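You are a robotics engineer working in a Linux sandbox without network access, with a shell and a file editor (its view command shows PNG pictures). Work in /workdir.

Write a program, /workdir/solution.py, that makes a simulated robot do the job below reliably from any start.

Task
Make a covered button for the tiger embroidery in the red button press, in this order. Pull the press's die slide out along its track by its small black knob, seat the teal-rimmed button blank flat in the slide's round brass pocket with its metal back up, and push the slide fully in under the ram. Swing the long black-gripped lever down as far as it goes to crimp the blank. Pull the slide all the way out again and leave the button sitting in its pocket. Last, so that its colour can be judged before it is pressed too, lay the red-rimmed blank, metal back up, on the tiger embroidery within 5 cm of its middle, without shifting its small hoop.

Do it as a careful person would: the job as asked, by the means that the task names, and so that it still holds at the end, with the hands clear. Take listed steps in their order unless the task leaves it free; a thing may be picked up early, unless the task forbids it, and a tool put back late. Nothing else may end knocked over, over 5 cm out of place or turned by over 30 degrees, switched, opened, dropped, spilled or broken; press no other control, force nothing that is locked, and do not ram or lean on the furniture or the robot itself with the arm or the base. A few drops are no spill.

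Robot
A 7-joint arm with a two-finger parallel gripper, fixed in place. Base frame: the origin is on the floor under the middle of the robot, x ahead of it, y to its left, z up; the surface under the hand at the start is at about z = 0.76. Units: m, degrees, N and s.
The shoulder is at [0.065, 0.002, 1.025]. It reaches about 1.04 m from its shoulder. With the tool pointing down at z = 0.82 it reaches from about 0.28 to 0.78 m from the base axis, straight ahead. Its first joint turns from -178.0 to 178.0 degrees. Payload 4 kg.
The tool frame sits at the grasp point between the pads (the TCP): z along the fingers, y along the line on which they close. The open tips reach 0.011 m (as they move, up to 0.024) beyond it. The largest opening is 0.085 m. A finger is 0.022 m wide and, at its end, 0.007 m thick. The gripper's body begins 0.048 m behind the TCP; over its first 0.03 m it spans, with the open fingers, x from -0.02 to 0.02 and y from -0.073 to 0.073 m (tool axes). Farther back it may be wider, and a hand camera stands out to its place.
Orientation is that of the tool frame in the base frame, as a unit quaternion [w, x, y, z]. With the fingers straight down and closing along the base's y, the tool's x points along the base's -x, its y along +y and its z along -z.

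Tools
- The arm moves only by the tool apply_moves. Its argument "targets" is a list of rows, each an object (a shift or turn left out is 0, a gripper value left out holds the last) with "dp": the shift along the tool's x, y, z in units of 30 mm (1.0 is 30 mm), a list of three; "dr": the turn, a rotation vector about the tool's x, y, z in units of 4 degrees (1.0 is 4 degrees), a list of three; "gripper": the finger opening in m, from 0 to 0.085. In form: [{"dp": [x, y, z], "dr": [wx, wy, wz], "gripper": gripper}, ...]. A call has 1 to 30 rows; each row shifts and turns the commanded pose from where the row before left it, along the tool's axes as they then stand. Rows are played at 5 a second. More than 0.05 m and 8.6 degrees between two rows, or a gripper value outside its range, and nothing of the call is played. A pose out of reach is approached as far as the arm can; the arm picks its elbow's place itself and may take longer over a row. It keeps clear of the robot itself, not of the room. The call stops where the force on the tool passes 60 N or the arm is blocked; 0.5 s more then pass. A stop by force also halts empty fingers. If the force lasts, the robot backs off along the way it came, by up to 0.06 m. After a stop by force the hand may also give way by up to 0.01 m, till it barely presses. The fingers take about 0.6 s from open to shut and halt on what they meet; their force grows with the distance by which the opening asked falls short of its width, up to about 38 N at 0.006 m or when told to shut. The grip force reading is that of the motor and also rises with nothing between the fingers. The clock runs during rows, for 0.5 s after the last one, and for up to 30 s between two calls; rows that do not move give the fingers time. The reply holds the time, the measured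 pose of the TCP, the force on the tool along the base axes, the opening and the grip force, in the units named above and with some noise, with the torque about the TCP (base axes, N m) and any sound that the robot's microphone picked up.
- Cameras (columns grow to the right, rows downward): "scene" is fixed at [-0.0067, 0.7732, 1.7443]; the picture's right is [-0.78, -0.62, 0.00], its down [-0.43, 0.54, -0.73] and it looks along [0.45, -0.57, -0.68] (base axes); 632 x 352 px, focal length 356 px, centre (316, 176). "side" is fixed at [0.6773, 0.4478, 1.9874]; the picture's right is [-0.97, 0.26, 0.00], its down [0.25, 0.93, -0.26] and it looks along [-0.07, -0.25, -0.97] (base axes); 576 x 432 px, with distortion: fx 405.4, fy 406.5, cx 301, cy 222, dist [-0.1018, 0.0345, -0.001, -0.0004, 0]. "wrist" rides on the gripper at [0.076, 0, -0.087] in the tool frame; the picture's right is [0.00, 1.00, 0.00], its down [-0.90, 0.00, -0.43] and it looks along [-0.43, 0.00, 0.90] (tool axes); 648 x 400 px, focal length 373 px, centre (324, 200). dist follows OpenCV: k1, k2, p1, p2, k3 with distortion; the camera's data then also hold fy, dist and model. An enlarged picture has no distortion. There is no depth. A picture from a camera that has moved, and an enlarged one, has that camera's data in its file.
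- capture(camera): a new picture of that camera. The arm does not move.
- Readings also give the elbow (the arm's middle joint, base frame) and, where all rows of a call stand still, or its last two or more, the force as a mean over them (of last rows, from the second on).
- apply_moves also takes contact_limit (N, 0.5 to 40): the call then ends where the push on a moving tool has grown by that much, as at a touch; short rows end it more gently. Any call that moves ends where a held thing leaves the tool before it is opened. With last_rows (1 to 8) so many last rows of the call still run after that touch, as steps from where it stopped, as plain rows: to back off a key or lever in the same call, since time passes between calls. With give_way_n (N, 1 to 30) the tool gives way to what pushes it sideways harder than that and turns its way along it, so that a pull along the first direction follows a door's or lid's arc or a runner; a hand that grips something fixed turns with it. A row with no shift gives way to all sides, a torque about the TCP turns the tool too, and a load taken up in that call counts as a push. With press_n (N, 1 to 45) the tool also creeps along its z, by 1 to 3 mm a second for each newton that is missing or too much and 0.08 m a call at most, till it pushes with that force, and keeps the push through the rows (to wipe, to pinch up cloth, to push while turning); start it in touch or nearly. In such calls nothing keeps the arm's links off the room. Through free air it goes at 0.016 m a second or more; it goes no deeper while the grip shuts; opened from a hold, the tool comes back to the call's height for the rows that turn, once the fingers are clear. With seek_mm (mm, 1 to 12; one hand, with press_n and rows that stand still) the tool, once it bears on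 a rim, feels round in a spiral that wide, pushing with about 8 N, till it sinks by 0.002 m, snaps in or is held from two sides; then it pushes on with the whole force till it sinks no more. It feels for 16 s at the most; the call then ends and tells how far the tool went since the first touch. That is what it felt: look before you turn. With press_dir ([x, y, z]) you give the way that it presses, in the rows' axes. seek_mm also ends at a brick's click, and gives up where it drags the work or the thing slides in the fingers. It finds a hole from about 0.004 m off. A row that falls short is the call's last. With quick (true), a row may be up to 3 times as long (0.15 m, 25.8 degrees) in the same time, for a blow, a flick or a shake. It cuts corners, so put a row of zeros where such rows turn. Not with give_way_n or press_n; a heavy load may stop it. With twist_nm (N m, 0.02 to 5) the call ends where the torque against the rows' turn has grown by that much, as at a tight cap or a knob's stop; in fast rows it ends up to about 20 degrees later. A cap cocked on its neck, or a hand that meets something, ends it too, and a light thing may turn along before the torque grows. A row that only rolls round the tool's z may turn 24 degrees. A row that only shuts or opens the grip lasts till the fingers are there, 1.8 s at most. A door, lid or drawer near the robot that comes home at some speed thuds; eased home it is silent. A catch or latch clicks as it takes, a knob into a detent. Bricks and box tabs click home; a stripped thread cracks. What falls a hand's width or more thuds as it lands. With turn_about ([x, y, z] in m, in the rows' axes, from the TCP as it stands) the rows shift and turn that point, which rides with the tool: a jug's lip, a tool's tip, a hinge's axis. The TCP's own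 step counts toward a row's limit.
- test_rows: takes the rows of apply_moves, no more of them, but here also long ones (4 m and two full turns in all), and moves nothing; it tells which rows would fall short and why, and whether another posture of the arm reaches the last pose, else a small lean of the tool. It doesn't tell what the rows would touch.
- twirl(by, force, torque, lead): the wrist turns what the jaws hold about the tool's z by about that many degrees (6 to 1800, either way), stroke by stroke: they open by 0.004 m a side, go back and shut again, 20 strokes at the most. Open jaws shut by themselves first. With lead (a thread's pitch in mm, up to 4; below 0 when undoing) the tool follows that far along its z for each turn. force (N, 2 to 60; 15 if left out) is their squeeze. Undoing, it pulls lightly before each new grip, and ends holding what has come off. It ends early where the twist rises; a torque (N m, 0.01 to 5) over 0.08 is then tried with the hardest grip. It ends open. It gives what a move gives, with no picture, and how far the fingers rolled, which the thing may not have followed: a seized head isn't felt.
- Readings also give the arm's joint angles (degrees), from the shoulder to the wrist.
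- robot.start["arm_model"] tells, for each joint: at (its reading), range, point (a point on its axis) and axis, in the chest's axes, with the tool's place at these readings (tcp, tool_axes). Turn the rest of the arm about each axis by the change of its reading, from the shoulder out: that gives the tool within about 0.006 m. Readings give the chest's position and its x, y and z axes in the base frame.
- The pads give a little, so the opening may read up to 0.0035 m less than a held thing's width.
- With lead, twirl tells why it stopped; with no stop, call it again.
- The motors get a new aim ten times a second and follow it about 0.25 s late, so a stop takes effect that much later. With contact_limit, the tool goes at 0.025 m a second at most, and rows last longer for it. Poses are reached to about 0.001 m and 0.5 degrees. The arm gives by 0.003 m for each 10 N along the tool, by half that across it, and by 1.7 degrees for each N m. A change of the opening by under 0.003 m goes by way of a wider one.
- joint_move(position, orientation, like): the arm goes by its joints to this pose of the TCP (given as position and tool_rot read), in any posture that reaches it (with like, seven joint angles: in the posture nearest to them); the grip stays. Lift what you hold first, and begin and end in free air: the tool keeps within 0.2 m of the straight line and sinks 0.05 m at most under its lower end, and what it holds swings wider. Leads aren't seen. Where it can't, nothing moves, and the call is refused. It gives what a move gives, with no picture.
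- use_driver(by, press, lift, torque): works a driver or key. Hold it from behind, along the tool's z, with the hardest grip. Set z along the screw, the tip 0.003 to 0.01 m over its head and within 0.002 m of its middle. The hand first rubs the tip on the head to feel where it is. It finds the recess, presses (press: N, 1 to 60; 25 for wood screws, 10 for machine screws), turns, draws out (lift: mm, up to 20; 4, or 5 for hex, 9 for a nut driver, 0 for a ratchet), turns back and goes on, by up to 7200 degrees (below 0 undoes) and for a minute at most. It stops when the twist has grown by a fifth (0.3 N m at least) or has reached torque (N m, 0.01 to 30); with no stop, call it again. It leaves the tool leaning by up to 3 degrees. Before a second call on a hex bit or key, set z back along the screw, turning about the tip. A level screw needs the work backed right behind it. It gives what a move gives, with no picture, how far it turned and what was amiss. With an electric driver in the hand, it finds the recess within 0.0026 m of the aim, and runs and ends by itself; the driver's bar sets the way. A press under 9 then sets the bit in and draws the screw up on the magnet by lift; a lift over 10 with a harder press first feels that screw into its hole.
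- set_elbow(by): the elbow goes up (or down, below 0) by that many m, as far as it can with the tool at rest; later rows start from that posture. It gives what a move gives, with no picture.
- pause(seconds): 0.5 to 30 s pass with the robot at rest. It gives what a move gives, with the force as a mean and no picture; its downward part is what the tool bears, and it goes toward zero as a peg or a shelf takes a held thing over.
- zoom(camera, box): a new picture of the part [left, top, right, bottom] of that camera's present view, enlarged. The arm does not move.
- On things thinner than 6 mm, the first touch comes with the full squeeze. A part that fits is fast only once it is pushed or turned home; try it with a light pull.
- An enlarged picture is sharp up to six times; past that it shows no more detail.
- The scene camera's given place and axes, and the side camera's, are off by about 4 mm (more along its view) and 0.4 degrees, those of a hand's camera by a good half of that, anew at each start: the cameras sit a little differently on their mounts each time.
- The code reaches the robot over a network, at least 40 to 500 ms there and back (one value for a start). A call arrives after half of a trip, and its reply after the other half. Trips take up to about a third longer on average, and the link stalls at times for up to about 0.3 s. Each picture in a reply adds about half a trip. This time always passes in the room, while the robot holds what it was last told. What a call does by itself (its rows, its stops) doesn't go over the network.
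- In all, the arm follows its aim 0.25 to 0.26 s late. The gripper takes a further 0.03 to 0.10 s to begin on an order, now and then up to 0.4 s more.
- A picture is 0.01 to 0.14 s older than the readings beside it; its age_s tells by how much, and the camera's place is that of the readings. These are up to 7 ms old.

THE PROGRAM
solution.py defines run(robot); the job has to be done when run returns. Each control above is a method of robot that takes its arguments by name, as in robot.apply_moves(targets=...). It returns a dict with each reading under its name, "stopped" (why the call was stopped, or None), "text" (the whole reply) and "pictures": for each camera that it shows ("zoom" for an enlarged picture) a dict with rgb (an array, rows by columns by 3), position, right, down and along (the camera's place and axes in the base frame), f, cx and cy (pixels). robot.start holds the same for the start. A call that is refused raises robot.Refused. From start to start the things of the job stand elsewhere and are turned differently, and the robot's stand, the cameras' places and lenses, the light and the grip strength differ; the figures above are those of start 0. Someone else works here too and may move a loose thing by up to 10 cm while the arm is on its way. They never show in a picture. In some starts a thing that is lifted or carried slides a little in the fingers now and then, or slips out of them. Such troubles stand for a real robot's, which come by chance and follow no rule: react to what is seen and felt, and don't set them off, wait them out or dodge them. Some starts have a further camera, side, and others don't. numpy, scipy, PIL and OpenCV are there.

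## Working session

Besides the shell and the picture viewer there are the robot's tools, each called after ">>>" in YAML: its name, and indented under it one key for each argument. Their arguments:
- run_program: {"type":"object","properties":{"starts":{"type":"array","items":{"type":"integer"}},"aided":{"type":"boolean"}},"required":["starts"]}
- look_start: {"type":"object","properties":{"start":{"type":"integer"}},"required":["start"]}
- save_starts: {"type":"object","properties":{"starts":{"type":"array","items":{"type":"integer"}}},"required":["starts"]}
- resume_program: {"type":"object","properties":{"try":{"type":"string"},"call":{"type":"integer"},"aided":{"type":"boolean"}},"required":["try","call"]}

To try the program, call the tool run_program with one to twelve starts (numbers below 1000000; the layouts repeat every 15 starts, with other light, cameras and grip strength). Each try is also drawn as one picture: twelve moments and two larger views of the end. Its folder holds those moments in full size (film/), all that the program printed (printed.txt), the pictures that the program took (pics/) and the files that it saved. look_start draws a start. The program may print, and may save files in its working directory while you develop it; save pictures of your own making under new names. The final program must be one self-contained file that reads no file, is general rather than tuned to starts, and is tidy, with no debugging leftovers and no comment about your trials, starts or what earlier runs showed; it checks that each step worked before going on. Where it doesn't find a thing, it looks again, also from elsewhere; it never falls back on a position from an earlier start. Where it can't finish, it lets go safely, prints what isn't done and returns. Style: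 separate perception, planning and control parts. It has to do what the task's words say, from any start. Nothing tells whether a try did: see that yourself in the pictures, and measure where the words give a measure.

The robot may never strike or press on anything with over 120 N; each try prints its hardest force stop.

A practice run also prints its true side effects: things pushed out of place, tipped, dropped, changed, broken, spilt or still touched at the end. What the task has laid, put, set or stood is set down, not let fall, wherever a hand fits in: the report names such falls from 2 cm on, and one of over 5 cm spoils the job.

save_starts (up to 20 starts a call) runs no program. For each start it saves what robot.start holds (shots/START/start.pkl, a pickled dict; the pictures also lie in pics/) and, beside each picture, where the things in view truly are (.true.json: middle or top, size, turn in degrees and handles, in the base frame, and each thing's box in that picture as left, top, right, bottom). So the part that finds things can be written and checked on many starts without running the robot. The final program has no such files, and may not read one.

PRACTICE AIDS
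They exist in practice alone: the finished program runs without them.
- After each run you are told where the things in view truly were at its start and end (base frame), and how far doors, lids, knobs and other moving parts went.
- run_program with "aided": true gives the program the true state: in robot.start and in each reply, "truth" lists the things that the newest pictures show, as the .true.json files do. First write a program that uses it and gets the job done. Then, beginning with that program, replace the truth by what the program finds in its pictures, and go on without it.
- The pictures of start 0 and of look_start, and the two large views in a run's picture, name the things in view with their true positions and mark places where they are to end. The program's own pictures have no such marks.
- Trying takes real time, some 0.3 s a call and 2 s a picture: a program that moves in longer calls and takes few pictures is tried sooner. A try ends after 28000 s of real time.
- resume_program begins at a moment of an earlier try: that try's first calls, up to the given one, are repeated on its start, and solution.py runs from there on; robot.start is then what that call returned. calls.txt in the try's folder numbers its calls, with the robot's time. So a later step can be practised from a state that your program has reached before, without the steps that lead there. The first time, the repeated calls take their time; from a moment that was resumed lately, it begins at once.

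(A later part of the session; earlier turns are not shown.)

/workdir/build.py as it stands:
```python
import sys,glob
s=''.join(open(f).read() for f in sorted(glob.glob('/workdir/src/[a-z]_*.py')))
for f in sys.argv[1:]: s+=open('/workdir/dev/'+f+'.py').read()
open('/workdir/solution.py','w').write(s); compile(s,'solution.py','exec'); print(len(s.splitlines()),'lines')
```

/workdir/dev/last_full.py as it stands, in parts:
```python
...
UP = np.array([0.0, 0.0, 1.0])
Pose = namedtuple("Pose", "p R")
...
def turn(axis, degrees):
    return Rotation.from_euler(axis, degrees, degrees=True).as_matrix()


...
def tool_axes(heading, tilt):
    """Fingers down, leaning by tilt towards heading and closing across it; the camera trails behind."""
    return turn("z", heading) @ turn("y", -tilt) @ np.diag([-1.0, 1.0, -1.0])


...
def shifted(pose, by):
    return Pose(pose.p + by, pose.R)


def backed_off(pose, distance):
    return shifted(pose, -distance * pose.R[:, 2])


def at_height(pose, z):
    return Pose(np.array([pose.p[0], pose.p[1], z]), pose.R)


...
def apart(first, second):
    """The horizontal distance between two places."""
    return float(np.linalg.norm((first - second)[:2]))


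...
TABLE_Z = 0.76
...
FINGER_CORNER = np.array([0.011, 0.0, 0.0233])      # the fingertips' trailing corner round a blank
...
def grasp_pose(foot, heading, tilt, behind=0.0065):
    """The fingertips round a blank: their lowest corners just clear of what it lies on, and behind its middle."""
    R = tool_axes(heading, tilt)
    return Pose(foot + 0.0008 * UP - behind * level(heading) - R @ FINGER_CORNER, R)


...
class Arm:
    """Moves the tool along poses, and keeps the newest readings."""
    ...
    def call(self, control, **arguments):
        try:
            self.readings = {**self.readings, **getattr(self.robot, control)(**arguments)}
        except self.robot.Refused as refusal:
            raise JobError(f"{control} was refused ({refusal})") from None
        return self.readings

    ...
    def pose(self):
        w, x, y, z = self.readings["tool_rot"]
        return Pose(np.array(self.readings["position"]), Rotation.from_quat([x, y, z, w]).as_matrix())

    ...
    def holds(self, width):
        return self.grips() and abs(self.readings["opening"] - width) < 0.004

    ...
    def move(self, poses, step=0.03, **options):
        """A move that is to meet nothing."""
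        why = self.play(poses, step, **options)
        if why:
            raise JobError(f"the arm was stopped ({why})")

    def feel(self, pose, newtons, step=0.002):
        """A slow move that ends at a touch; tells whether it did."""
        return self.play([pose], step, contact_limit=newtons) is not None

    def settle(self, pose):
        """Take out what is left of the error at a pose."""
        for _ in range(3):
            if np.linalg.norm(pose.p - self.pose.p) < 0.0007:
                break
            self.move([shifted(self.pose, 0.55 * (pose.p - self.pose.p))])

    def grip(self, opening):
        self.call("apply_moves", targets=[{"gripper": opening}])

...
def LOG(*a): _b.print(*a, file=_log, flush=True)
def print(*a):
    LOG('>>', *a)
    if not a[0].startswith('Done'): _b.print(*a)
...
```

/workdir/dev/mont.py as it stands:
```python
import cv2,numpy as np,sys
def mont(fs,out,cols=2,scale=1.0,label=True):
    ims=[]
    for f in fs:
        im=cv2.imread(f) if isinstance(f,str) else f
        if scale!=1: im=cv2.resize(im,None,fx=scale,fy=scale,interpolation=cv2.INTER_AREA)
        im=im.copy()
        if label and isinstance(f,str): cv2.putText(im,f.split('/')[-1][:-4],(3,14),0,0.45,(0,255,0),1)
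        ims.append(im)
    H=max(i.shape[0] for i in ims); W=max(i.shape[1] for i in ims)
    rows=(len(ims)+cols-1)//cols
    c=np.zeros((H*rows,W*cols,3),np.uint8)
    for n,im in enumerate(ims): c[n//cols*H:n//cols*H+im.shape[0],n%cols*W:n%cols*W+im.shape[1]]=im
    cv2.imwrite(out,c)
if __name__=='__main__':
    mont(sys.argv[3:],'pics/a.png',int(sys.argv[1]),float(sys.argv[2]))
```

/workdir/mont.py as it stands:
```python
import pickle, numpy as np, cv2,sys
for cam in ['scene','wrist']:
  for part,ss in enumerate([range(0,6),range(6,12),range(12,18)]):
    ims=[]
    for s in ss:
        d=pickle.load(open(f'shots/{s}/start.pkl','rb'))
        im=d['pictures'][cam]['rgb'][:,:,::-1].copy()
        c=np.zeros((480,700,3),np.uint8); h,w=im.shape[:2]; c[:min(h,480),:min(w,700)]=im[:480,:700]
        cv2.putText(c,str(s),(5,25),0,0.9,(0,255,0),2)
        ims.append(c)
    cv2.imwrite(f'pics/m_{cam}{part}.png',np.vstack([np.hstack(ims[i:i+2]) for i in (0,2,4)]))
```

View /workdir/pics/a.png

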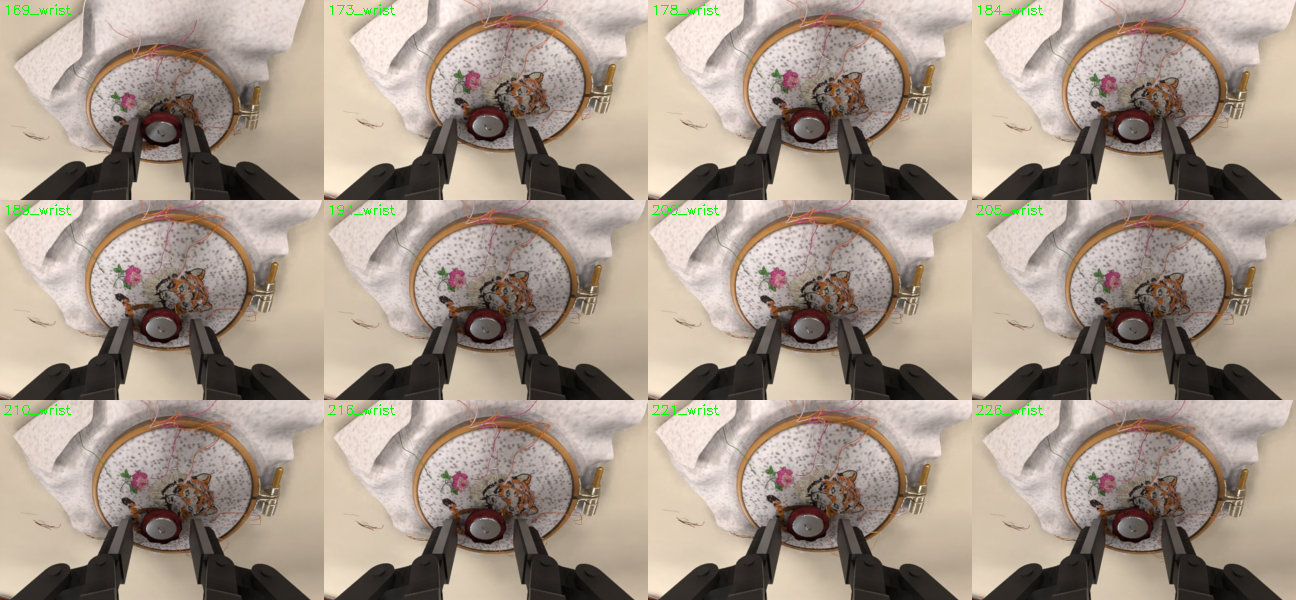

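```bash
cd /workdir && cat > dev/x4.py <<'E'

def run(robot):
    import builtins
    arm = Arm(robot)
    home = arm.pose
    def tr():
        r = arm.call('capture', camera='wrist')
        b = min((t for t in r['truth'] if t['name'] == 'button blank'), key=lambda t: apart(np.array(t['centre']), home.p))
        h = [t for t in r['truth'] if t['name'].startswith('tiger')][0]
        return np.array(b['centre']), b['tilt'], h['centre']
    c0, t0, h0 = tr()
    off = home.R.T @ ((home.p - c0) * [1, 1, 0])
    arm.move([shifted(home, 0.02 * UP), shifted(home, SPOT + 0.02 * UP)], 0.01); home = shifted(home, SPOT); arm.move([at_height(home, 0.801)], 0.005)
    rng = np.random.default_rng(1); res = []
    for i in range(CYCLES):
        arm.grip(0.034)
        if arm.readings['stopped']:
            builtins.print('stopped at cycle', i, arm.readings['stopped']); return
        c, t, h = tr(); res.append((t, *h[:2]))
        LOG('cycle', i, c * 1000, t, h)
        R = arm.pose.R
        g = at_height(Pose(c + R @ off, R), 0.800)
        arm.move([g]); arm.grip(0.0)
        if not arm.holds(0.0287): builtins.print('miss', i); break
        R = turn('z', 75 * np.sin(i / 3)) @ home.R
        goal = Pose(np.r_[home.p[:2] + rng.uniform(-.003, .003, 2), 0.800 + GAP], R)
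        arm.move([shifted(g, 0.012 * UP), shifted(goal, 0.007 * UP), shifted(goal, 0.001 * UP), goal])
    builtins.print('end', tr(), sorted(set(res)))
CYCLES = 70; GAP = 0.005; SPOT = np.array([0.0195, -0.0025, 0])
E
python3 build.py hooks resume x4
```

```text
1354 lines
```

>>> resume_program:
  try: "019_start48"
  call: 138
  aided: true

```text
start 48: the program ran to its end; ended at 478 s after 268 calls; force stops 0; side effects: button blank red is still touched; picture: runs/023_start48/film.png
truly, at the start (base frame, m): die slide middle [0.466, -0.735, 0.78], slid to 0.0 (shut 0.0, open 0.08); button blank middle [0.14, -0.305, 0.767], turned 88.0 degrees; press die top [0.474, -0.742, 0.784], turned -135.0 degrees; press lever middle [0.469, -0.785, 0.984], turned to -0.0 degrees (shut 0.0, open 90.0); button blank middle [0.322, -0.309, 0.767], turned -68.0 degrees; tiger embroidery hoop middle [0.687, 0.019, 0.767], turned 12.0 degrees; floss cone middle [0.385, -0.414, 0.824], turned -135.0 degrees; winder chuck middle [0.308, -0.491, 0.806], turned to 0.0 degrees (shut 0.0, open 360.0); practice hoop middle [0.524, -0.31, 0.765], turned -115.0 degrees
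truly, at the end (base frame, m): die slide middle [0.41, -0.678, 0.78], slid to 0.08 (shut 0.0, open 0.08); button blank middle [0.417, -0.685, 0.793], turned -26.0 degrees; press die top [0.417, -0.686, 0.784], turned -135.0 degrees; press lever middle [0.469, -0.785, 0.984], turned to -0.0 degrees (shut 0.0, open 90.0); button blank middle [0.716, 0.008, 0.778], turned -3.0 degrees; tiger embroidery hoop middle [0.685, 0.017, 0.766], turned 12.0 degrees; parked thread middle [0.702, 0.051, 0.772]; parked thread middle [0.712, 0.057, 0.772]; parked thread middle [0.657, -0.01, 0.776]; parked thread middle [0.719, 0.066, 0.77]; parked thread middle [0.656, -0.014, 0.772]; parked thread middle [0.681, -0.045, 0.771]; parked thread middle [0.668, 0.056, 0.772]; linen cloth middle [0.659, -0.017, 0.764]; parked thread middle [0.667, 0.057, 0.771]; parked thread middle [0.646, -0.012, 0.772]
truly, parts that move: die slide slides from 0 (shut) to 80 (open) mm: 0 at the start, 0 to 80 on the way, 80 at the end; press lever turns from 0 (shut) to 90 (open) degrees: -0 at the start, -0 to -0 on the way, -0 at the end; winder chuck turns from 0 (shut) to 360 (open) degrees: 0 at the start, 0 to 0 on the way, 0 at the end
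miss 52
end (array([0.7, 0. , 0.8]), 0, [0.685, 0.017, 0.767]) [(0, 0.685, 0.017), (0, 0.686, 0.017), (0, 0.686, 0.018), (0, 0.687, 0.018), (0, 0.687, 0.019)]
```

```bash
cd /workdir && grep cycle runs/023_start48/log.txt | awk '{printf "%s ", $0; if (NR%2==0) print ""}' | cut -c1-170; tail -12 runs/023_start48/log.txt | cut -c1-200
```

```text
cycle 0 [706.  12. 779.] 0 [0.687, 0.019, 0.767] cycle 1 [706.  13. 779.] 0 [0.687, 0.019, 0.767] 
cycle 2 [708.  21. 779.] 0 [0.687, 0.019, 0.767] cycle 3 [706.   9. 779.] 0 [0.687, 0.019, 0.767] 
cycle 4 [708.  10. 779.] 0 [0.687, 0.019, 0.767] cycle 5 [704.   9. 779.] 0 [0.687, 0.019, 0.767] 
cycle 6 [707.  12. 779.] 0 [0.687, 0.019, 0.767] cycle 7 [705.  12. 779.] 0 [0.687, 0.019, 0.767] 
cycle 8 [705.  10. 779.] 0 [0.687, 0.019, 0.767] cycle 9 [705.  13. 779.] 0 [0.687, 0.019, 0.767] 
cycle 10 [711.  14. 779.] 0 [0.687, 0.019, 0.767] cycle 11 [709.  10. 779.] 0 [0.687, 0.019, 0.767] 
cycle 12 [707.  14. 779.] 0 [0.687, 0.019, 0.767] cycle 13 [710.  12. 779.] 0 [0.687, 0.019, 0.767] 
cycle 14 [708.  10. 779.] 0 [0.687, 0.019, 0.767] cycle 15 [709.  10. 779.] 0 [0.687, 0.019, 0.767] 
cycle 16 [709.  10. 779.] 0 [0.687, 0.019, 0.767] cycle 17 [707.  14. 779.] 0 [0.687, 0.019, 0.767] 
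cycle 18 [708.  13. 779.] 0 [0.687, 0.019, 0.767] cycle 19 [704.  11. 779.] 0 [0.687, 0.019, 0.767] 
cycle 20 [709.  10. 779.] 0 [0.687, 0.019, 0.767] cycle 21 [709.  16. 779.] 0 [0.687, 0.019, 0.767] 
cycle 22 [707.  10. 779.] 0 [0.687, 0.019, 0.767] cycle 23 [708.  10. 779.] 0 [0.687, 0.018, 0.767] 
cycle 24 [707.  16. 779.] 0 [0.687, 0.018, 0.767] cycle 25 [705.  10. 779.] 0 [0.687, 0.018, 0.767] 
cycle 26 [708.  13. 779.] 0 [0.687, 0.018, 0.767] cycle 27 [704.  12. 779.] 0 [0.687, 0.018, 0.767] 
cycle 28 [707.  14. 779.] 0 [0.687, 0.018, 0.767] cycle 29 [708.  13. 779.] 0 [0.687, 0.018, 0.767] 
cycle 30 [709.  10. 779.] 0 [0.687, 0.018, 0.767] cycle 31 [707.   8. 779.] 0 [0.687, 0.018, 0.767] 
cycle 32 [711.  11. 779.] 0 [0.687, 0.018, 0.767] cycle 33 [703.  11. 779.] 0 [0.687, 0.018, 0.767] 
cycle 34 [704.  10. 779.] 0 [0.687, 0.018, 0.767] cycle 35 [704.   9. 779.] 0 [0.687, 0.018, 0.767] 
cycle 36 [708.   7. 779.] 0 [0.687, 0.018, 0.767] cycle 37 [709.  11. 779.] 0 [0.686, 0.017, 0.767] 
cycle 38 [708.   7. 779.] 0 [0.686, 0.017, 0.767] cycle 39 [709.  14. 779.] 0 [0.686, 0.017, 0.767] 
cycle 40 [707.  13. 779.] 0 [0.686, 0.017, 0.767] cycle 41 [708.  11. 779.] 0 [0.686, 0.017, 0.767] 
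cycle 42 [708.   8. 779.] 0 [0.686, 0.017, 0.767] cycle 43 [707.  12. 779.] 0 [0.686, 0.017, 0.767] 
cycle 44 [708.   9. 779.] 0 [0.686, 0.017, 0.767] cycle 45 [706.  11. 779.] 0 [0.686, 0.017, 0.767] 
cycle 46 [708.  11. 779.] 0 [0.686, 0.017, 0.767] cycle 47 [706.   9. 779.] 0 [0.686, 0.018, 0.767] 
cycle 48 [706.  10. 779.] 0 [0.686, 0.017, 0.767] cycle 49 [704.  11. 779.] 0 [0.686, 0.017, 0.767] 
cycle 50 [706.  12. 779.] 0 [0.686, 0.018, 0.767] cycle 51 [711.   6. 779.] 0 [0.686, 0.017, 0.767] 
cycle 52 [714.   8. 779.] 0 [0.685, 0.017, 0.767] 
cycle 51 [711.   6. 779.] 0 [0.686, 0.017, 0.767]
261 473.1 apply_m {'n': 1} [710.2   6.5 799.7] F [-0.7, 0.2, -0.4] o 0.0344 0.1 
262 474.1 apply_m {'n': 1, 'g': 0.0} [710.1   6.5 799.7] F [-0.1, 0.0, -0.1] o 0.0289 23.0 
263 475.3 apply_m {'n': 5} [708.9   9.2 811.4] F [0.8, -0.3, -0.7] o 0.0289 22.6 
264 476.3 apply_m {'n': 1, 'g': 0.034} [709.    9.6 811.7] F [0.0, -0.4, 0.6] o 0.0343 0.1 
265 476.3 capture {} [709.    9.6 811.7] F [0.0, -0.4, 0.6] o 0.0343 0.1 
      truth [('die slide', 0.08, [0.41, -0.678, 0.78], None), ('button bl', None, [0.417, -0.685, 0.793], 0), ('button bl', None, [0.714, 0.008, 0.779], 0), ('tiger emb', None, [0.685, 0.017, 0.767], 
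cycle 52 [714.   8. 779.] 0 [0.685, 0.017, 0.767]
266 477.2 apply_m {'n': 1} [712.2   8.3 802.2] F [0.4, -0.8, -0.3] o 0.0343 0.1 
267 478.2 apply_m {'n': 1, 'g': 0.0} [712.9   9.1 807.8] F [-0.1, 2.0, 5.3] o 0.0002 14.4 
268 478.2 capture {} [712.9   9.1 807.8] F [-0.1, 2.0, 5.3] o 0.0002 14.4 
      truth [('die slide', 0.08, [0.41, -0.678, 0.78], None), ('button bl', None, [0.417, -0.685, 0.793], 0), ('button bl', None, [0.716, 0.008, 0.778], 0), ('tiger emb', None, [0.685, 0.017, 0.767], 
```

```bash
cd /workdir && for f in runs/*/log.txt; do n=$(grep -c "left the tool;.*)\.$" $f); if [ "$n" != 0 ]; then echo "== $f"; grep -A14 "^>> .*left the tool" $f | grep -E "^>>|truth" | cut -c1-260 | sed -e "s/('die slide[^)]*), //"; grep -B3 "^>> .*left the tool" $f | grep apply_m | cut -c1-110; fi; done; ls runs | awk -F_ '{print $1}' | uniq -c | tr '\n' ' '; grep -l "left the tool" runs/*/printed.txt
```

```text
== runs/014_start31/log.txt
>> Setback (crimp the blank): the arm was stopped (stopped in row 1: the held thing left the tool; the commanded pose is now the measured one).
>> Setback (crimp the blank): the arm was stopped (stopped in row 1: the held thing left the tool; the commanded pose is now the measured one).
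>> Setback (crimp the blank): the arm was stopped (stopped in row 1: the held thing left the tool; the commanded pose is now the measured one).
>> Setback (crimp the blank): the arm was stopped (stopped in row 1: the held thing left the tool; the commanded pose is now the measured one).
>> Not done: crimp the blank.
>> Not done: pull the slide out again.
>> Not done: lay the red blank on the embroidery.
 88 158.7 apply_m {'n': 1} [ 660.7 -223.9  906.7] F [-1.5, 2.8, 20.7] o 0.0235 25.7 
 89 159.6 apply_m {'n': 1} [ 660.7 -224.4  901.3] F [-1.8, 1.8, 21.1] o 0.0229 26.2 
 90 160.8 apply_m {'n': 1} [ 656.1 -223.7  875.4] F [-0.1, -1.0, -0.7] o 0.0002 20.7 stopped in row 1: the hel
111 191.3 apply_m {'n': 1} [ 661.  -224.   907.1] F [-2.9, -2.3, 22.6] o 0.0232 26.2 
112 192.2 apply_m {'n': 1} [ 661.1 -224.2  902.1] F [-1.1, -2.6, 22.9] o 0.0232 25.7 
113 193.4 apply_m {'n': 1} [ 657.2 -221.5  875.5] F [0.4, -0.1, 0.3] o 0.0001 21.1 stopped in row 1: the held 
136 232.3 apply_m {'n': 1} [ 660.4 -224.2  908.7] F [-4.5, 0.2, 23.7] o 0.0238 25.5 
137 233.4 apply_m {'n': 1} [ 660.5 -224.   901.3] F [-3.2, 1.6, 22.7] o 0.0231 26.3 
138 234.6 apply_m {'n': 1} [ 657.5 -224.6  877.3] F [0.2, 0.2, 1.0] o 0.0001 18.8 stopped in row 1: the held t
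159 266.1 apply_m {'n': 1} [ 660.1 -224.1  907.6] F [-4.1, 0.8, 23.3] o 0.0235 25.2 
160 267.0 apply_m {'n': 1} [ 660.4 -224.3  901.3] F [-1.7, -1.2, 21.0] o 0.0232 25.7 
161 268.4 apply_m {'n': 1} [ 657.3 -222.3  879.1] F [-0.4, -0.1, 0.3] o 0.0002 21.3 stopped in row 1: the held
== runs/014_start32/log.txt
>> Setback (crimp the blank): the arm was stopped (stopped in row 1: the held thing left the tool; the commanded pose is now the measured one).
>> Setback (crimp the blank): the arm was stopped (stopped in row 1: the held thing left the tool; the commanded pose is now the measured one).
>> Setback (crimp the blank): the arm was stopped (stopped in row 1: the held thing left the tool; the commanded pose is now the measured one).
>> Setback (crimp the blank): the arm was stopped (stopped in row 1: the held thing left the tool; the commanded pose is now the measured one).
>> Not done: crimp the blank.
>> Not done: pull the slide out again.
>> Not done: lay the red blank on the embroidery.
 91 168.8 apply_m {'n': 1} [711.6 -23.9 907.6] F [0.0, -5.2, 22.4] o 0.023 34.7 
 92 169.8 apply_m {'n': 1} [712.1 -24.1 904.3] F [-3.4, -4.7, 25.6] o 0.023 34.7 
 93 171.3 apply_m {'n': 1} [709.9 -22.  880.1] F [0.4, -0.3, -0.2] o 0.0 28.5 stopped in row 1: the held thing
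114 203.0 apply_m {'n': 1} [711.1 -24.  908.3] F [-1.5, -1.8, 24.9] o 0.0236 34.7 
115 203.9 apply_m {'n': 1} [711.3 -24.1 902.3] F [-2.0, -2.7, 25.9] o 0.0232 34.6 
116 205.2 apply_m {'n': 1} [706.6 -23.4 873.7] F [0.3, 0.6, -0.6] o 0.0 28.1 stopped in row 1: the held thing 
138 238.1 apply_m {'n': 1} [709.7 -24.2 903.7] F [-2.4, -3.8, 24.4] o 0.0231 34.5 
139 239.0 apply_m {'n': 1} [709.9 -24.3 900.5] F [-1.2, -2.2, 25.7] o 0.0231 34.5 
140 240.2 apply_m {'n': 1} [706.2 -22.6 872.7] F [0.3, 0.8, -0.1] o 0.0 27.6 stopped in row 1: the held thing 
162 273.1 apply_m {'n': 1} [711.  -24.2 904.6] F [-0.1, -2.8, 25.9] o 0.0233 34.7 
163 274.0 apply_m {'n': 1} [704.6 -17.8 874.4] F [-1.4, 2.7, -3.3] o 0.0 23.6 
164 274.9 apply_m {'n': 1} [707.1 -22.5 878.4] F [-0.6, 0.3, 0.8] o 0.0 23.6 stopped in row 1: the held thing 
== runs/014_start33/log.txt
>> Setback (crimp the blank): the arm was stopped (stopped in row 1: the held thing left the tool; the commanded pose is now the measured one).
>> Setback (crimp the blank): the arm was stopped (stopped in row 1: the held thing left the tool; the commanded pose is now the measured one).
>> Setback (crimp the blank): the arm was stopped (stopped in row 1: the held thing left the tool; the commanded pose is now the measured one).
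>> Setback (crimp the blank): the arm was stopped (stopped in row 1: the held thing left the tool; the commanded pose is now the measured one).
>> Not done: crimp the blank.
>> Not done: pull the slide out again.
>> Not done: lay the red blank on the embroidery.
 92 158.4 apply_m {'n': 1} [ 344.7 -661.5  903.6] F [-2.6, 0.8, 23.3] o 0.0233 29.6 
 93 159.3 apply_m {'n': 1} [ 344.2 -655.7  865.3] F [0.1, 0.9, -5.5] o 0.0 19.3 
 94 160.2 apply_m {'n': 1} [ 344.4 -658.7  873.6] F [0.9, 0.1, -1.5] o 0.0 18.8 stopped in row 1: the held thi
118 200.1 apply_m {'n': 1} [ 344.4 -661.1  908.5] F [-3.0, 1.9, 25.7] o 0.0237 30.2 
119 201.0 apply_m {'n': 1} [ 344.6 -661.5  902.3] F [-5.3, 4.2, 26.8] o 0.0232 29.4 
120 202.3 apply_m {'n': 1} [ 345.7 -656.7  868.9] F [0.3, -0.1, -0.5] o 0.0001 20.4 stopped in row 1: the held
144 243.6 apply_m {'n': 1} [ 344.3 -660.9  908.9] F [-2.5, 3.3, 26.1] o 0.0237 29.4 
145 244.5 apply_m {'n': 1} [ 344.4 -660.9  903.4] F [-0.8, 1.9, 26.6] o 0.0232 29.6 
146 245.8 apply_m {'n': 1} [ 340.5 -655.3  867.3] F [0.3, 0.3, 0.0] o 0.0 20.0 stopped in row 1: the held thin
171 286.6 apply_m {'n': 1} [ 344.7 -661.1  904.8] F [-3.9, -0.4, 27.3] o 0.0232 30.0 
172 287.5 apply_m {'n': 1} [ 344.8 -661.5  900.2] F [-2.3, 1.2, 27.0] o 0.0232 29.4 
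173 288.8 apply_m {'n': 1} [ 346.7 -655.2  867.1] F [0.3, 0.4, -0.6] o 0.0 24.1 stopped in row 1: the held thi
== runs/014_start34/log.txt
>> Setback (crimp the blank): the arm was stopped (stopped in row 1: the held thing left the tool; the commanded pose is now the measured one).
>> Setback (crimp the blank): the arm was stopped (stopped in row 1: the held thing left the tool; the commanded pose is now the measured one).
>> Setback (crimp the blank): the arm was stopped (stopped in row 1: the held thing left the tool; the commanded pose is now the measured one).
>> Setback (crimp the blank): the arm was stopped (stopped in row 1: the held thing left the tool; the commanded pose is now the measured one).
>> Not done: crimp the blank.
>> Not done: pull the slide out again.
>> Not done: lay the red blank on the embroidery.
 87 170.5 apply_m {'n': 1} [ 659.4 -174.1  908.5] F [-0.8, -1.8, 14.1] o 0.0238 19.5 
 88 171.5 apply_m {'n': 1} [ 659.1 -174.2  902.7] F [0.9, -2.2, 14.3] o 0.0233 19.8 
 89 172.8 apply_m {'n': 1} [ 655.2 -170.8  881.1] F [-0.4, 0.4, 0.3] o 0.0 14.3 stopped in row 1: the held thi
109 214.2 apply_m {'n': 1} [ 659.7 -174.2  912.3] F [-0.8, -3.7, 14.8] o 0.0235 19.9 
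110 215.2 apply_m {'n': 1} [ 659.5 -174.1  906.9] F [0.0, -3.9, 14.4] o 0.0235 20.0 
111 216.6 apply_m {'n': 1} [ 656.7 -165.1  886.8] F [-0.3, -0.4, -0.5] o 0.0 15.4 stopped in row 1: the held t
132 259.0 apply_m {'n': 1} [ 659.4 -174.4  911.4] F [-0.1, 3.2, 13.8] o 0.0238 19.4 
133 260.1 apply_m {'n': 1} [ 658.8 -174.2  905.1] F [0.2, 1.0, 14.3] o 0.0238 19.7 
134 261.6 apply_m {'n': 1} [ 654.8 -176.3  885.4] F [0.5, 0.1, 0.4] o 0.0 15.6 stopped in row 1: the held thin
154 302.8 apply_m {'n': 1} [ 660.1 -174.   910.8] F [-1.4, -0.6, 13.5] o 0.0237 20.1 
155 303.8 apply_m {'n': 1} [ 659.6 -174.   905. ] F [-0.2, -0.8, 14.7] o 0.0237 19.7 
156 305.2 apply_m {'n': 1} [ 657.1 -171.1  886.4] F [1.1, 0.1, 0.4] o 0.0002 16.0 stopped in row 1: the held t
== runs/019_start47/log.txt
>> Setback (seat the teal blank in the pocket): the arm was stopped (stopped in row 23: the held thing left the tool; the commanded pose is now the measured one).
      truth [('button bl', None, [0.43, 0.066, 0.767], 0), ('button bl', None, [0.342, 0.348, 0.767], 0), ('tiger emb', None, [0.563, 0.591, 0.767], 0), ('button bl', None, [0.745, 0.16, 0.767], 0)]
      truth [('button bl', None, [0.43, 0.066, 0.767], 0), ('button bl', None, [0.342, 0.348, 0.767], 0), ('tiger emb', None, [0.563, 0.591, 0.767], 0), ('button bl', None, [0.745, 0.16, 0.767], 0)]
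>> Setback (lay the red blank on the embroidery): the arm was stopped (stopped in row 12: the held thing left the tool; the commanded pose is now the measured one).
      truth [('button bl', None, [0.78, 0.01, 0.793], 0), ('button bl', None, [0.583, 0.439, 0.772], 34), ('tiger emb', None, [0.563, 0.591, 0.767], 0)]
      truth [('button bl', None, [0.78, 0.01, 0.793], 0), ('button bl', None, [0.583, 0.439, 0.772], 34), ('tiger emb', None, [0.563, 0.591, 0.767], 0)]
      truth [('button bl', None, [0.78, 0.01, 0.793], 0), ('button bl', None, [0.583, 0.439, 0.772], 34), ('tiger emb', None, [0.563, 0.591, 0.767], 0)]
 47  82.7 apply_m {'n': 5} [338.6  40.1 831.3] F [0.3, -0.2, -1.1] o 0.0289 40.4 
 48  87.9 apply_m {'n': 30} [502.5  26.3 936.7] F [0.2, -0.4, -0.3] o 0.0 27.7 stopped in row 23: the held thi
150 256.0 apply_m {'n': 5} [342.3 349.  830.7] F [-0.6, -0.6, -0.3] o 0.0288 40.5  ('heard', 'thud')
151 259.0 apply_m {'n': 28} [407.9 411.4 930.1] F [-0.7, -0.5, 0.6] o 0.0001 33.2 stopped in row 12: the held 
== runs/019_start52/log.txt
>> Setback (lay the red blank on the embroidery): the arm was stopped (stopped in row 1: the held thing left the tool; the commanded pose is now the measured one).
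      truth [('button bl', None, [0.452, -0.649, 0.793], 0), ('button bl', None, [0.426, -0.055, 0.767], 0), ('tiger emb', None, [0.689, -0.114, 0.767], 0)]
      truth [('button bl', None, [0.452, -0.649, 0.793], 0), ('button bl', None, [0.426, -0.055, 0.767], 0), ('tiger emb', None, [0.689, -0.114, 0.767], 0)]
139 217.4 apply_m {'n': 5} [423.9 -52.5 830.3] F [-0.2, 0.0, -0.1] o 0.0 15.9 
140 218.1 apply_m {'n': 28} [425.  -52.3 831.8] F [1.0, -1.2, 1.1] o 0.0 16.3 stopped in row 1: the held thing
      1 002       1 003       1 004       1 005       1 006       1 007       1 008       2 009      12 010       1 011       1 012       1 013       6 014       1 015       1 016       4 017       1 018      10 019       1 020       1 021       1 022       1 023 runs/014_start31/printed.txt
runs/014_start32/printed.txt
runs/014_start33/printed.txt
runs/014_start34/printed.txt
runs/019_start47/printed.txt
runs/019_start52/printed.txt
```

```bash
cd /workdir && cat > dev/x5.py <<'E'

def run(robot):
    import builtins
    arm = Arm(robot)
    rng = np.random.default_rng(SEED); res = []
    last = arm.pose.p
    def tr():
        r = arm.call('capture', camera='scene')
        bs = [t for t in r['truth'] if t['name'] == 'button blank' and apart(np.array(t['centre']), np.array([.417, -.685, 0])) > 0.01 and apart(np.array(t['centre']), np.array([.499, -.555, 0])) > 0.01]
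        return bs[0] if bs else None
    for i in range(CYCLES):
        z = HEIGHTS[i % len(HEIGHTS)]
        R = tool_axes(-100 + rng.uniform(-30, 30), 15)
        a, b = np.array([0.34, -0.25, z]), np.array([0.37, -0.05, z])
        arm.move([at_height(arm.pose, 0.87), Pose(a, R)], 0.04)
        d = R.T @ (b - a) / 5 / 0.03
        arm.call('apply_moves', targets=[{'dp': d.tolist()}] * 2 + [{'dp': d.tolist(), 'gripper': 0.04}] * 3 + [{}] * 5)
        t = tr()
        if t is None:
            arm.move([Pose(np.array([.3, -.4, 1.0]), R)], 0.04); t = tr()
        if t is None: builtins.print('lost'); break
        c = np.array(t['centre']); res.append((z, t['tilt'], int(c[0] * 1000), int(c[1] * 1000), int(c[2] * 1000))); LOG('drop', res[-1], t)
        g = grasp_pose(np.r_[c[:2], TABLE_Z], -100, 15)
        arm.move([at_height(g, 0.87), shifted(g, 0.02 * UP)], 0.04)
        if t['tilt'] > 10: arm.call('capture', camera='wrist'); arm.call('zoom', camera='wrist', box=[220, 170, 430, 300])
        arm.move([g], 0.005); arm.grip(0)
        if not arm.holds(0.0287): builtins.print('miss'); break
    builtins.print(sorted(res))
CYCLES = 30; HEIGHTS = [0.93, 0.93, 0.85]; SEED = 0
E
python3 build.py hooks resume x5
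```

```text
1354 lines
```

>>> resume_program:
  try: "019_start48"
  call: 127
  aided: true

```text
start 48: the program ran to its end; ended at 249 s after 26 calls; force stops 0; side effects: button blank red is still touched; button blank red was dropped, not set down; button blank was let fall 14 cm into its place; picture: runs/024_start48/film.png
truly, at the start (base frame, m): die slide middle [0.466, -0.735, 0.78], slid to 0.0 (shut 0.0, open 0.08); button blank middle [0.14, -0.305, 0.767], turned 88.0 degrees; press die top [0.474, -0.742, 0.784], turned -135.0 degrees; press lever middle [0.469, -0.785, 0.984], turned to -0.0 degrees (shut 0.0, open 90.0); button blank middle [0.322, -0.309, 0.767], turned -68.0 degrees; tiger embroidery hoop middle [0.687, 0.019, 0.767], turned 12.0 degrees; floss cone middle [0.385, -0.414, 0.824], turned -135.0 degrees; winder chuck middle [0.308, -0.491, 0.806], turned to 0.0 degrees (shut 0.0, open 360.0); practice hoop middle [0.524, -0.31, 0.765], turned -115.0 degrees
truly, at the end (base frame, m): die slide middle [0.41, -0.678, 0.78], slid to 0.08 (shut 0.0, open 0.08); button blank middle [0.417, -0.685, 0.793], turned -26.0 degrees; press die top [0.417, -0.686, 0.784], turned -135.0 degrees; press lever middle [0.469, -0.785, 0.984], turned to -0.0 degrees (shut 0.0, open 90.0); button blank middle [0.365, -0.129, 0.779], turned 79.0 degrees; tiger embroidery hoop middle [0.687, 0.019, 0.767], turned 12.0 degrees; practice hoop middle [0.524, -0.31, 0.765], turned -115.0 degrees; floss cone middle [0.385, -0.414, 0.824], turned -135.0 degrees; linen cloth middle [0.661, -0.015, 0.764]; winder chuck middle [0.308, -0.491, 0.806], turned to 0.0 degrees (shut 0.0, open 360.0); empty spool middle [0.477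, -0.484, 0.78], turned -135.0 degrees; empty spool middle [0.435, -0.505, 0.78], turned -135.0 degrees; floss bobbin middle [0.636, -0.424, 0.763], turned -110.0 degrees; floss bobbin middle [0.601, -0.467, 0.763], turned -150.0 degrees; winder crank middle [0.215, -0.54, 0.823], turned to 0.0 degrees (shut 0.0, open 360.0); button blank middle [0.499, -0.555, 0.767], turned -55.0 degrees
truly, parts that move: die slide slides from 0 (shut) to 80 (open) mm: 0 at the start, 0 to 80 on the way, 80 at the end; press lever turns from 0 (shut) to 90 (open) degrees: -0 at the start, -0 to 84.5 on the way, -0 at the end; winder chuck turns from 0 (shut) to 360 (open) degrees: 0 at the start, 0 to 0 on the way, 0 at the end; press ram slides from -1 (shut) to 31 (open) mm: 0 at the start, 0 to 28.1 on the way, 0 at the end; winder crank turns from 0 (shut) to 360 (open) degrees: 0 at the start, 0 to 0 on the way, 0 at the end; practice hoop screw turns from -360 (shut) to 0 (open) degrees: 0 at the start, 0 to 0 on the way, 0 at the end; hoop thumb screw turns from -360 (shut) to 360 (open) degrees: -0 at the start, -0 to -0 on the way, -0 at the end
miss
[(0.85, 0, 349, -158, 767), (0.93, 0, 358, -141, 767), (0.93, 0, 442, -178, 767), (0.93, 180, 366, -130, 762)]
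```

```bash
cd /workdir && grep drop runs/024_start48/log.txt; tail -5 runs/024_start48/log.txt | cut -c1-200; python3 dev/mont.py 2 1 $(ls runs/024_start48/pics/*.png | tail -2)
```

```text
drop (0.93, 0, 442, -178, 767) {'name': 'button blank', 'centre': [0.442, -0.178, 0.767], 'size': [0.029, 0.029, 0.014], 'yaw': -30.0, 'tilt': 0, 'foot_top_z': [0.76, 0.774]}
drop (0.93, 0, 358, -141, 767) {'name': 'button blank', 'centre': [0.358, -0.141, 0.767], 'size': [0.029, 0.029, 0.014], 'yaw': -54.0, 'tilt': 0, 'foot_top_z': [0.76, 0.774]}
drop (0.85, 0, 349, -158, 767) {'name': 'button blank', 'centre': [0.349, -0.158, 0.767], 'size': [0.029, 0.029, 0.014], 'yaw': -72.0, 'tilt': 0, 'foot_top_z': [0.76, 0.774]}
drop (0.93, 180, 366, -130, 762) {'name': 'button blank', 'centre': [0.366, -0.13, 0.762], 'size': [0.029, 0.029, 0.014], 'yaw': 42.0, 'tilt': 180, 'foot_top_z': [0.755, 0.769]}
      truth [('die slide', 0.08, [0.41, -0.678, 0.78], None), ('button bl', None, [0.417, -0.685, 0.793], 0), ('button bl', None, [0.366, -0.13, 0.762], 180), ('tiger emb', None, [0.687, 0.019, 0.767]
 24 245.5 zoom {'box': [220, 170, 430, 300]} [ 365.1 -126.4  807.3] F [0.6, -0.4, 0.9] o 0.0406 0.0  ('heard', 'thud')
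      truth [('die slide', 0.08, [0.41, -0.678, 0.78], None), ('button bl', None, [0.417, -0.685, 0.793], 0), ('button bl', None, [0.366, -0.13, 0.762], 180), ('tiger emb', None, [0.687, 0.019, 0.767]
 25 247.4 apply_m {'n': 5} [ 366.4 -128.   784.6] F [0.8, 1.0, 0.5] o 0.0406 0.2  ('heard', 'thud')
 26 248.6 apply_m {'n': 1, 'g': 0} [ 366.1 -127.8  786.2] F [-1.2, 2.0, 4.8] o 0.013 22.5  ('heard', 'thud')
```

View /workdir/pics/a.png

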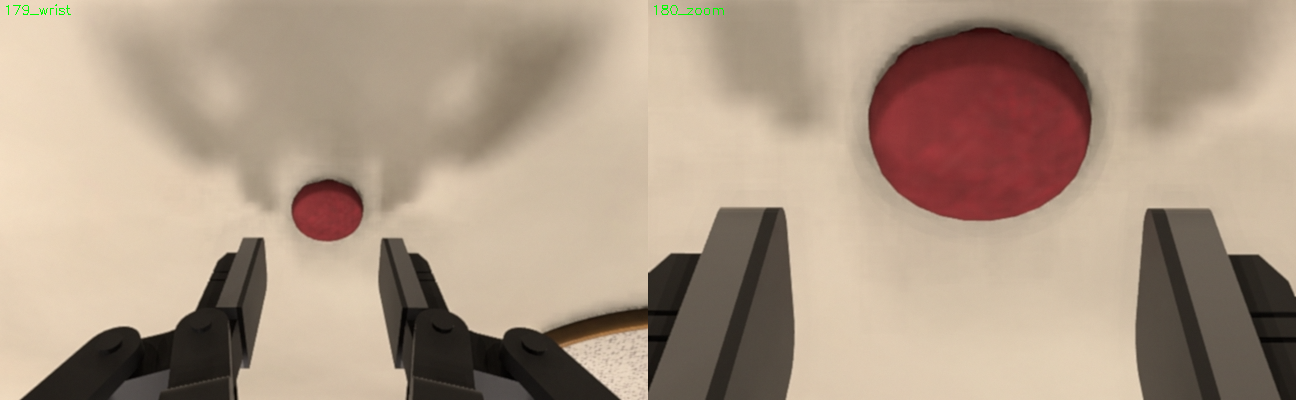

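```bash
cd /workdir && tail -7 runs/024_start48/calls.txt; cat > dev/x6.py <<'E'

def run(robot):
    import builtins
    arm = Arm(robot)
    def tr(z=False):
        r = arm.call('capture', camera='wrist')
        if z: arm.call('zoom', camera='wrist', box=[200, 170, 450, 324])
        b = min((t for t in r['truth'] if t['name'] == 'button blank'), key=lambda t: apart(np.array(t['centre']), arm.pose.p))
        LOG('   blank', b)
        return b
    def about(c, heading, tilt):
        R = tool_axes(heading, tilt)
        return Pose(c - R @ HOLD, R)
    HOLD = np.array([0.005, 0, 0.017])
    b = tr()
    c = np.r_[b['centre'][:2], TABLE_Z + 0.0045]
    h = -110
    g = about(c, h, 30); LOG('corner', (g.p + g.R @ FINGER_CORNER) * 1000)
    arm.move([shifted(arm.pose, 0.03 * UP), shifted(g, 0.04 * UP), shifted(g, 0.01 * UP)], 0.01); arm.settle(shifted(g, 0.01 * UP))
    arm.feel(shifted(g, 0.002 * UP), 3); tr(1)
    for height in (0.01435, 0.0045):
        arm.grip(0); tr(1)
        c[2] = TABLE_Z + height
        arm.move([shifted(arm.pose, 0.03 * UP)], 0.01)
        arm.move([about(c + 0.025 * UP, h, t) for t in range(30, -61, -6)]); tr(1)
        arm.feel(about(c - 0.002 * UP, h, -60), 2.5); tr(1); arm.call('capture', camera='scene')
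        arm.grip(0.04); tr(1)
        if height > 0.01: arm.move([about(c, h, t) for t in range(-60, 31, 6)]); tr(1)
    arm.move([backed_off(arm.pose, 0.05)]); builtins.print(tr(1))
E
python3 build.py hooks resume x6
```

```text
147 243.4 s apply_moves
148 243.5 s capture
149 245.5 s apply_moves
150 245.6 s capture
151 245.8 s zoom
152 247.4 s apply_moves
153 248.6 s apply_moves
1354 lines
```

>>> resume_program:
  try: "024_start48"
  call: 150
  aided: true

```text
start 48: the program ran to its end; ended at 282 s after 40 calls; force stops 0; side effects: button blank red was dropped, not set down; button blank was let fall 13 cm into its place; picture: runs/025_start48/film.png
truly, at the start (base frame, m): die slide middle [0.466, -0.735, 0.78], slid to 0.0 (shut 0.0, open 0.08); button blank middle [0.14, -0.305, 0.767], turned 88.0 degrees; press die top [0.474, -0.742, 0.784], turned -135.0 degrees; press lever middle [0.469, -0.785, 0.984], turned to -0.0 degrees (shut 0.0, open 90.0); button blank middle [0.322, -0.309, 0.767], turned -68.0 degrees; tiger embroidery hoop middle [0.687, 0.019, 0.767], turned 12.0 degrees; floss cone middle [0.385, -0.414, 0.824], turned -135.0 degrees; winder chuck middle [0.308, -0.491, 0.806], turned to 0.0 degrees (shut 0.0, open 360.0); practice hoop middle [0.524, -0.31, 0.765], turned -115.0 degrees
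truly, at the end (base frame, m): die slide middle [0.41, -0.678, 0.78], slid to 0.08 (shut 0.0, open 0.08); button blank middle [0.417, -0.685, 0.793], turned -26.0 degrees; press die top [0.417, -0.686, 0.784], turned -135.0 degrees; press lever middle [0.469, -0.785, 0.984], turned to -0.0 degrees (shut 0.0, open 90.0); button blank middle [0.366, -0.175, 0.767], turned 91.0 degrees; tiger embroidery hoop middle [0.687, 0.019, 0.767], turned 12.0 degrees; floss cone middle [0.385, -0.414, 0.824], turned -135.0 degrees; practice hoop middle [0.524, -0.31, 0.765], turned -115.0 degrees; winder chuck middle [0.308, -0.491, 0.806], turned to 0.0 degrees (shut 0.0, open 360.0); empty spool middle [0.435, -0.505, 0.78], turned -135.0 degrees; empty spool middle [0.477, -0.484, 0.78], turned -135.0 degrees; winder crank middle [0.215, -0.54, 0.823], turned to 0.0 degrees (shut 0.0, open 360.0); floss bobbin middle [0.601, -0.467, 0.763], turned -150.0 degrees; button blank middle [0.499, -0.555, 0.767], turned -55.0 degrees; floss bobbin middle [0.636, -0.424, 0.763], turned -110.0 degrees; linen cloth middle [0.661, -0.015, 0.764]
truly, parts that move: die slide slides from 0 (shut) to 80 (open) mm: 0 at the start, 0 to 80 on the way, 80 at the end; press lever turns from 0 (shut) to 90 (open) degrees: -0 at the start, -0 to -0 on the way, -0 at the end; winder chuck turns from 0 (shut) to 360 (open) degrees: 0 at the start, 0 to 0 on the way, 0 at the end; winder crank turns from 0 (shut) to 360 (open) degrees: 0 at the start, 0 to 0 on the way, 0 at the end
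{'name': 'button blank', 'centre': [0.366, -0.175, 0.767], 'size': [0.029, 0.029, 0.014], 'yaw': 91.0, 'tilt': 0, 'foot_top_z': [0.76, 0.774]}
```

```bash
cd /workdir && grep -v -E "truth|capture|zoom" runs/025_start48/log.txt | sed -e "s/'name': 'button blank', //; s/('heard', 'thud')//" | cut -c1-170; python3 dev/mont.py 4 0.55 $(ls runs/025_start48/pics/*zoom.png | tail -11) $(ls runs/025_start48/pics/*scene.png | tail -1)
```

```text
   blank {'centre': [0.355, -0.199, 0.767], 'size': [0.029, 0.029, 0.014], 'yaw': 100.0, 'tilt': 0, 'foot_top_z': [0.76, 0.774]}
corner [ 355.7 -197.1  756. ]
  2 249.8 apply_m {'n': 14} [ 357.7 -195.1  790.1] F [0.3, -0.6, -0.8] o 0.04 0.1 
  3 250.6 apply_m {'n': 1} [ 356.8 -195.5  791.5] F [0.5, 0.0, -0.6] o 0.04 0.1 
  4 252.3 apply_m {'contact_limit': 3, 'n': 4} [ 357.2 -195.4  785. ] F [0.1, 0.6, 1.2] o 0.04 0.1 stopped in row 4: TOUCH's line, as far alo
   blank {'centre': [0.355, -0.199, 0.767], 'size': [0.029, 0.029, 0.014], 'yaw': 100.0, 'tilt': 0, 'foot_top_z': [0.76, 0.774]}
  7 253.6 apply_m {'n': 1, 'g': 0} [ 357.7 -195.1  786. ] F [-0.1, 0.6, 2.6] o 0.0288 23.0 
   blank {'centre': [0.356, -0.2, 0.767], 'size': [0.029, 0.029, 0.014], 'yaw': 100.0, 'tilt': 0, 'foot_top_z': [0.76, 0.774]}
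 10 255.1 apply_m {'n': 3} [ 356.3 -194.4  815.4] F [0.0, -0.2, 0.0] o 0.0288 22.7 
 11 258.9 apply_m {'n': 16} [ 349.8 -215.5  803.8] F [1.1, 0.4, 1.0] o 0.0288 23.0 
   blank {'centre': [0.356, -0.198, 0.799], 'size': [0.029, 0.029, 0.014], 'yaw': 160.0, 'tilt': 90, 'foot_top_z': [0.779, 0.819]}
 14 262.5 apply_m {'contact_limit': 2.5, 'n': 14} [ 348.7 -215.4  781.4] F [-0.6, -0.9, 1.7] o 0.0288 23.0 stopped in row 14: TOUCH's line, as far al
   blank {'centre': [0.355, -0.198, 0.776], 'size': [0.029, 0.029, 0.014], 'yaw': 161.0, 'tilt': 90, 'foot_top_z': [0.757, 0.796]}
 18 264.0 apply_m {'n': 1, 'g': 0.04} [ 348.7 -215.4  781.3] F [-0.1, 0.0, 0.2] o 0.0405 0.1 
   blank {'centre': [0.366, -0.175, 0.767], 'size': [0.029, 0.029, 0.014], 'yaw': 91.0, 'tilt': 0, 'foot_top_z': [0.76, 0.774]}
 21 268.8 apply_m {'n': 16} [ 354.8 -194.6  791. ] F [-0.2, 0.3, 0.2] o 0.0405 0.0 
   blank {'centre': [0.366, -0.175, 0.767], 'size': [0.029, 0.029, 0.014], 'yaw': 91.0, 'tilt': 0, 'foot_top_z': [0.76, 0.774]}
 24 270.3 apply_m {'n': 1, 'g': 0} [ 354.8 -194.5  791. ] F [-0.5, 0.6, 0.8] o 0.0 16.8 
   blank {'centre': [0.366, -0.175, 0.767], 'size': [0.029, 0.029, 0.014], 'yaw': 91.0, 'tilt': 0, 'foot_top_z': [0.76, 0.774]}
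 27 271.8 apply_m {'n': 3} [ 356.6 -194.5  821.1] F [-0.2, 0.6, -0.1] o 0.0 17.3 
 28 275.8 apply_m {'n': 16} [ 347.9 -215.4  795.3] F [0.6, 0.2, -0.5] o 0.0 17.4 
   blank {'centre': [0.366, -0.175, 0.767], 'size': [0.029, 0.029, 0.014], 'yaw': 91.0, 'tilt': 0, 'foot_top_z': [0.76, 0.774]}
 31 278.5 apply_m {'contact_limit': 2.5, 'n': 15} [ 348.5 -213.8  781.5] F [0.5, 0.2, 1.0] o 0.0 17.0 stopped in row 9: TOUCH's line, as far alo
   blank {'centre': [0.366, -0.175, 0.767], 'size': [0.029, 0.029, 0.014], 'yaw': 91.0, 'tilt': 0, 'foot_top_z': [0.76, 0.774]}
 35 279.9 apply_m {'n': 1, 'g': 0.04} [ 348.5 -214.   781.3] F [-0.5, -0.5, -0.6] o 0.0401 0.1 
   blank {'centre': [0.366, -0.175, 0.767], 'size': [0.029, 0.029, 0.014], 'yaw': 91.0, 'tilt': 0, 'foot_top_z': [0.76, 0.774]}
 38 281.9 apply_m {'n': 2} [ 333.7 -254.2  806. ] F [0.4, 1.3, -0.7] o 0.0401 0.1 
   blank {'centre': [0.366, -0.175, 0.767], 'size': [0.029, 0.029, 0.014], 'yaw': 91.0, 'tilt': 0, 'foot_top_z': [0.76, 0.774]}
```

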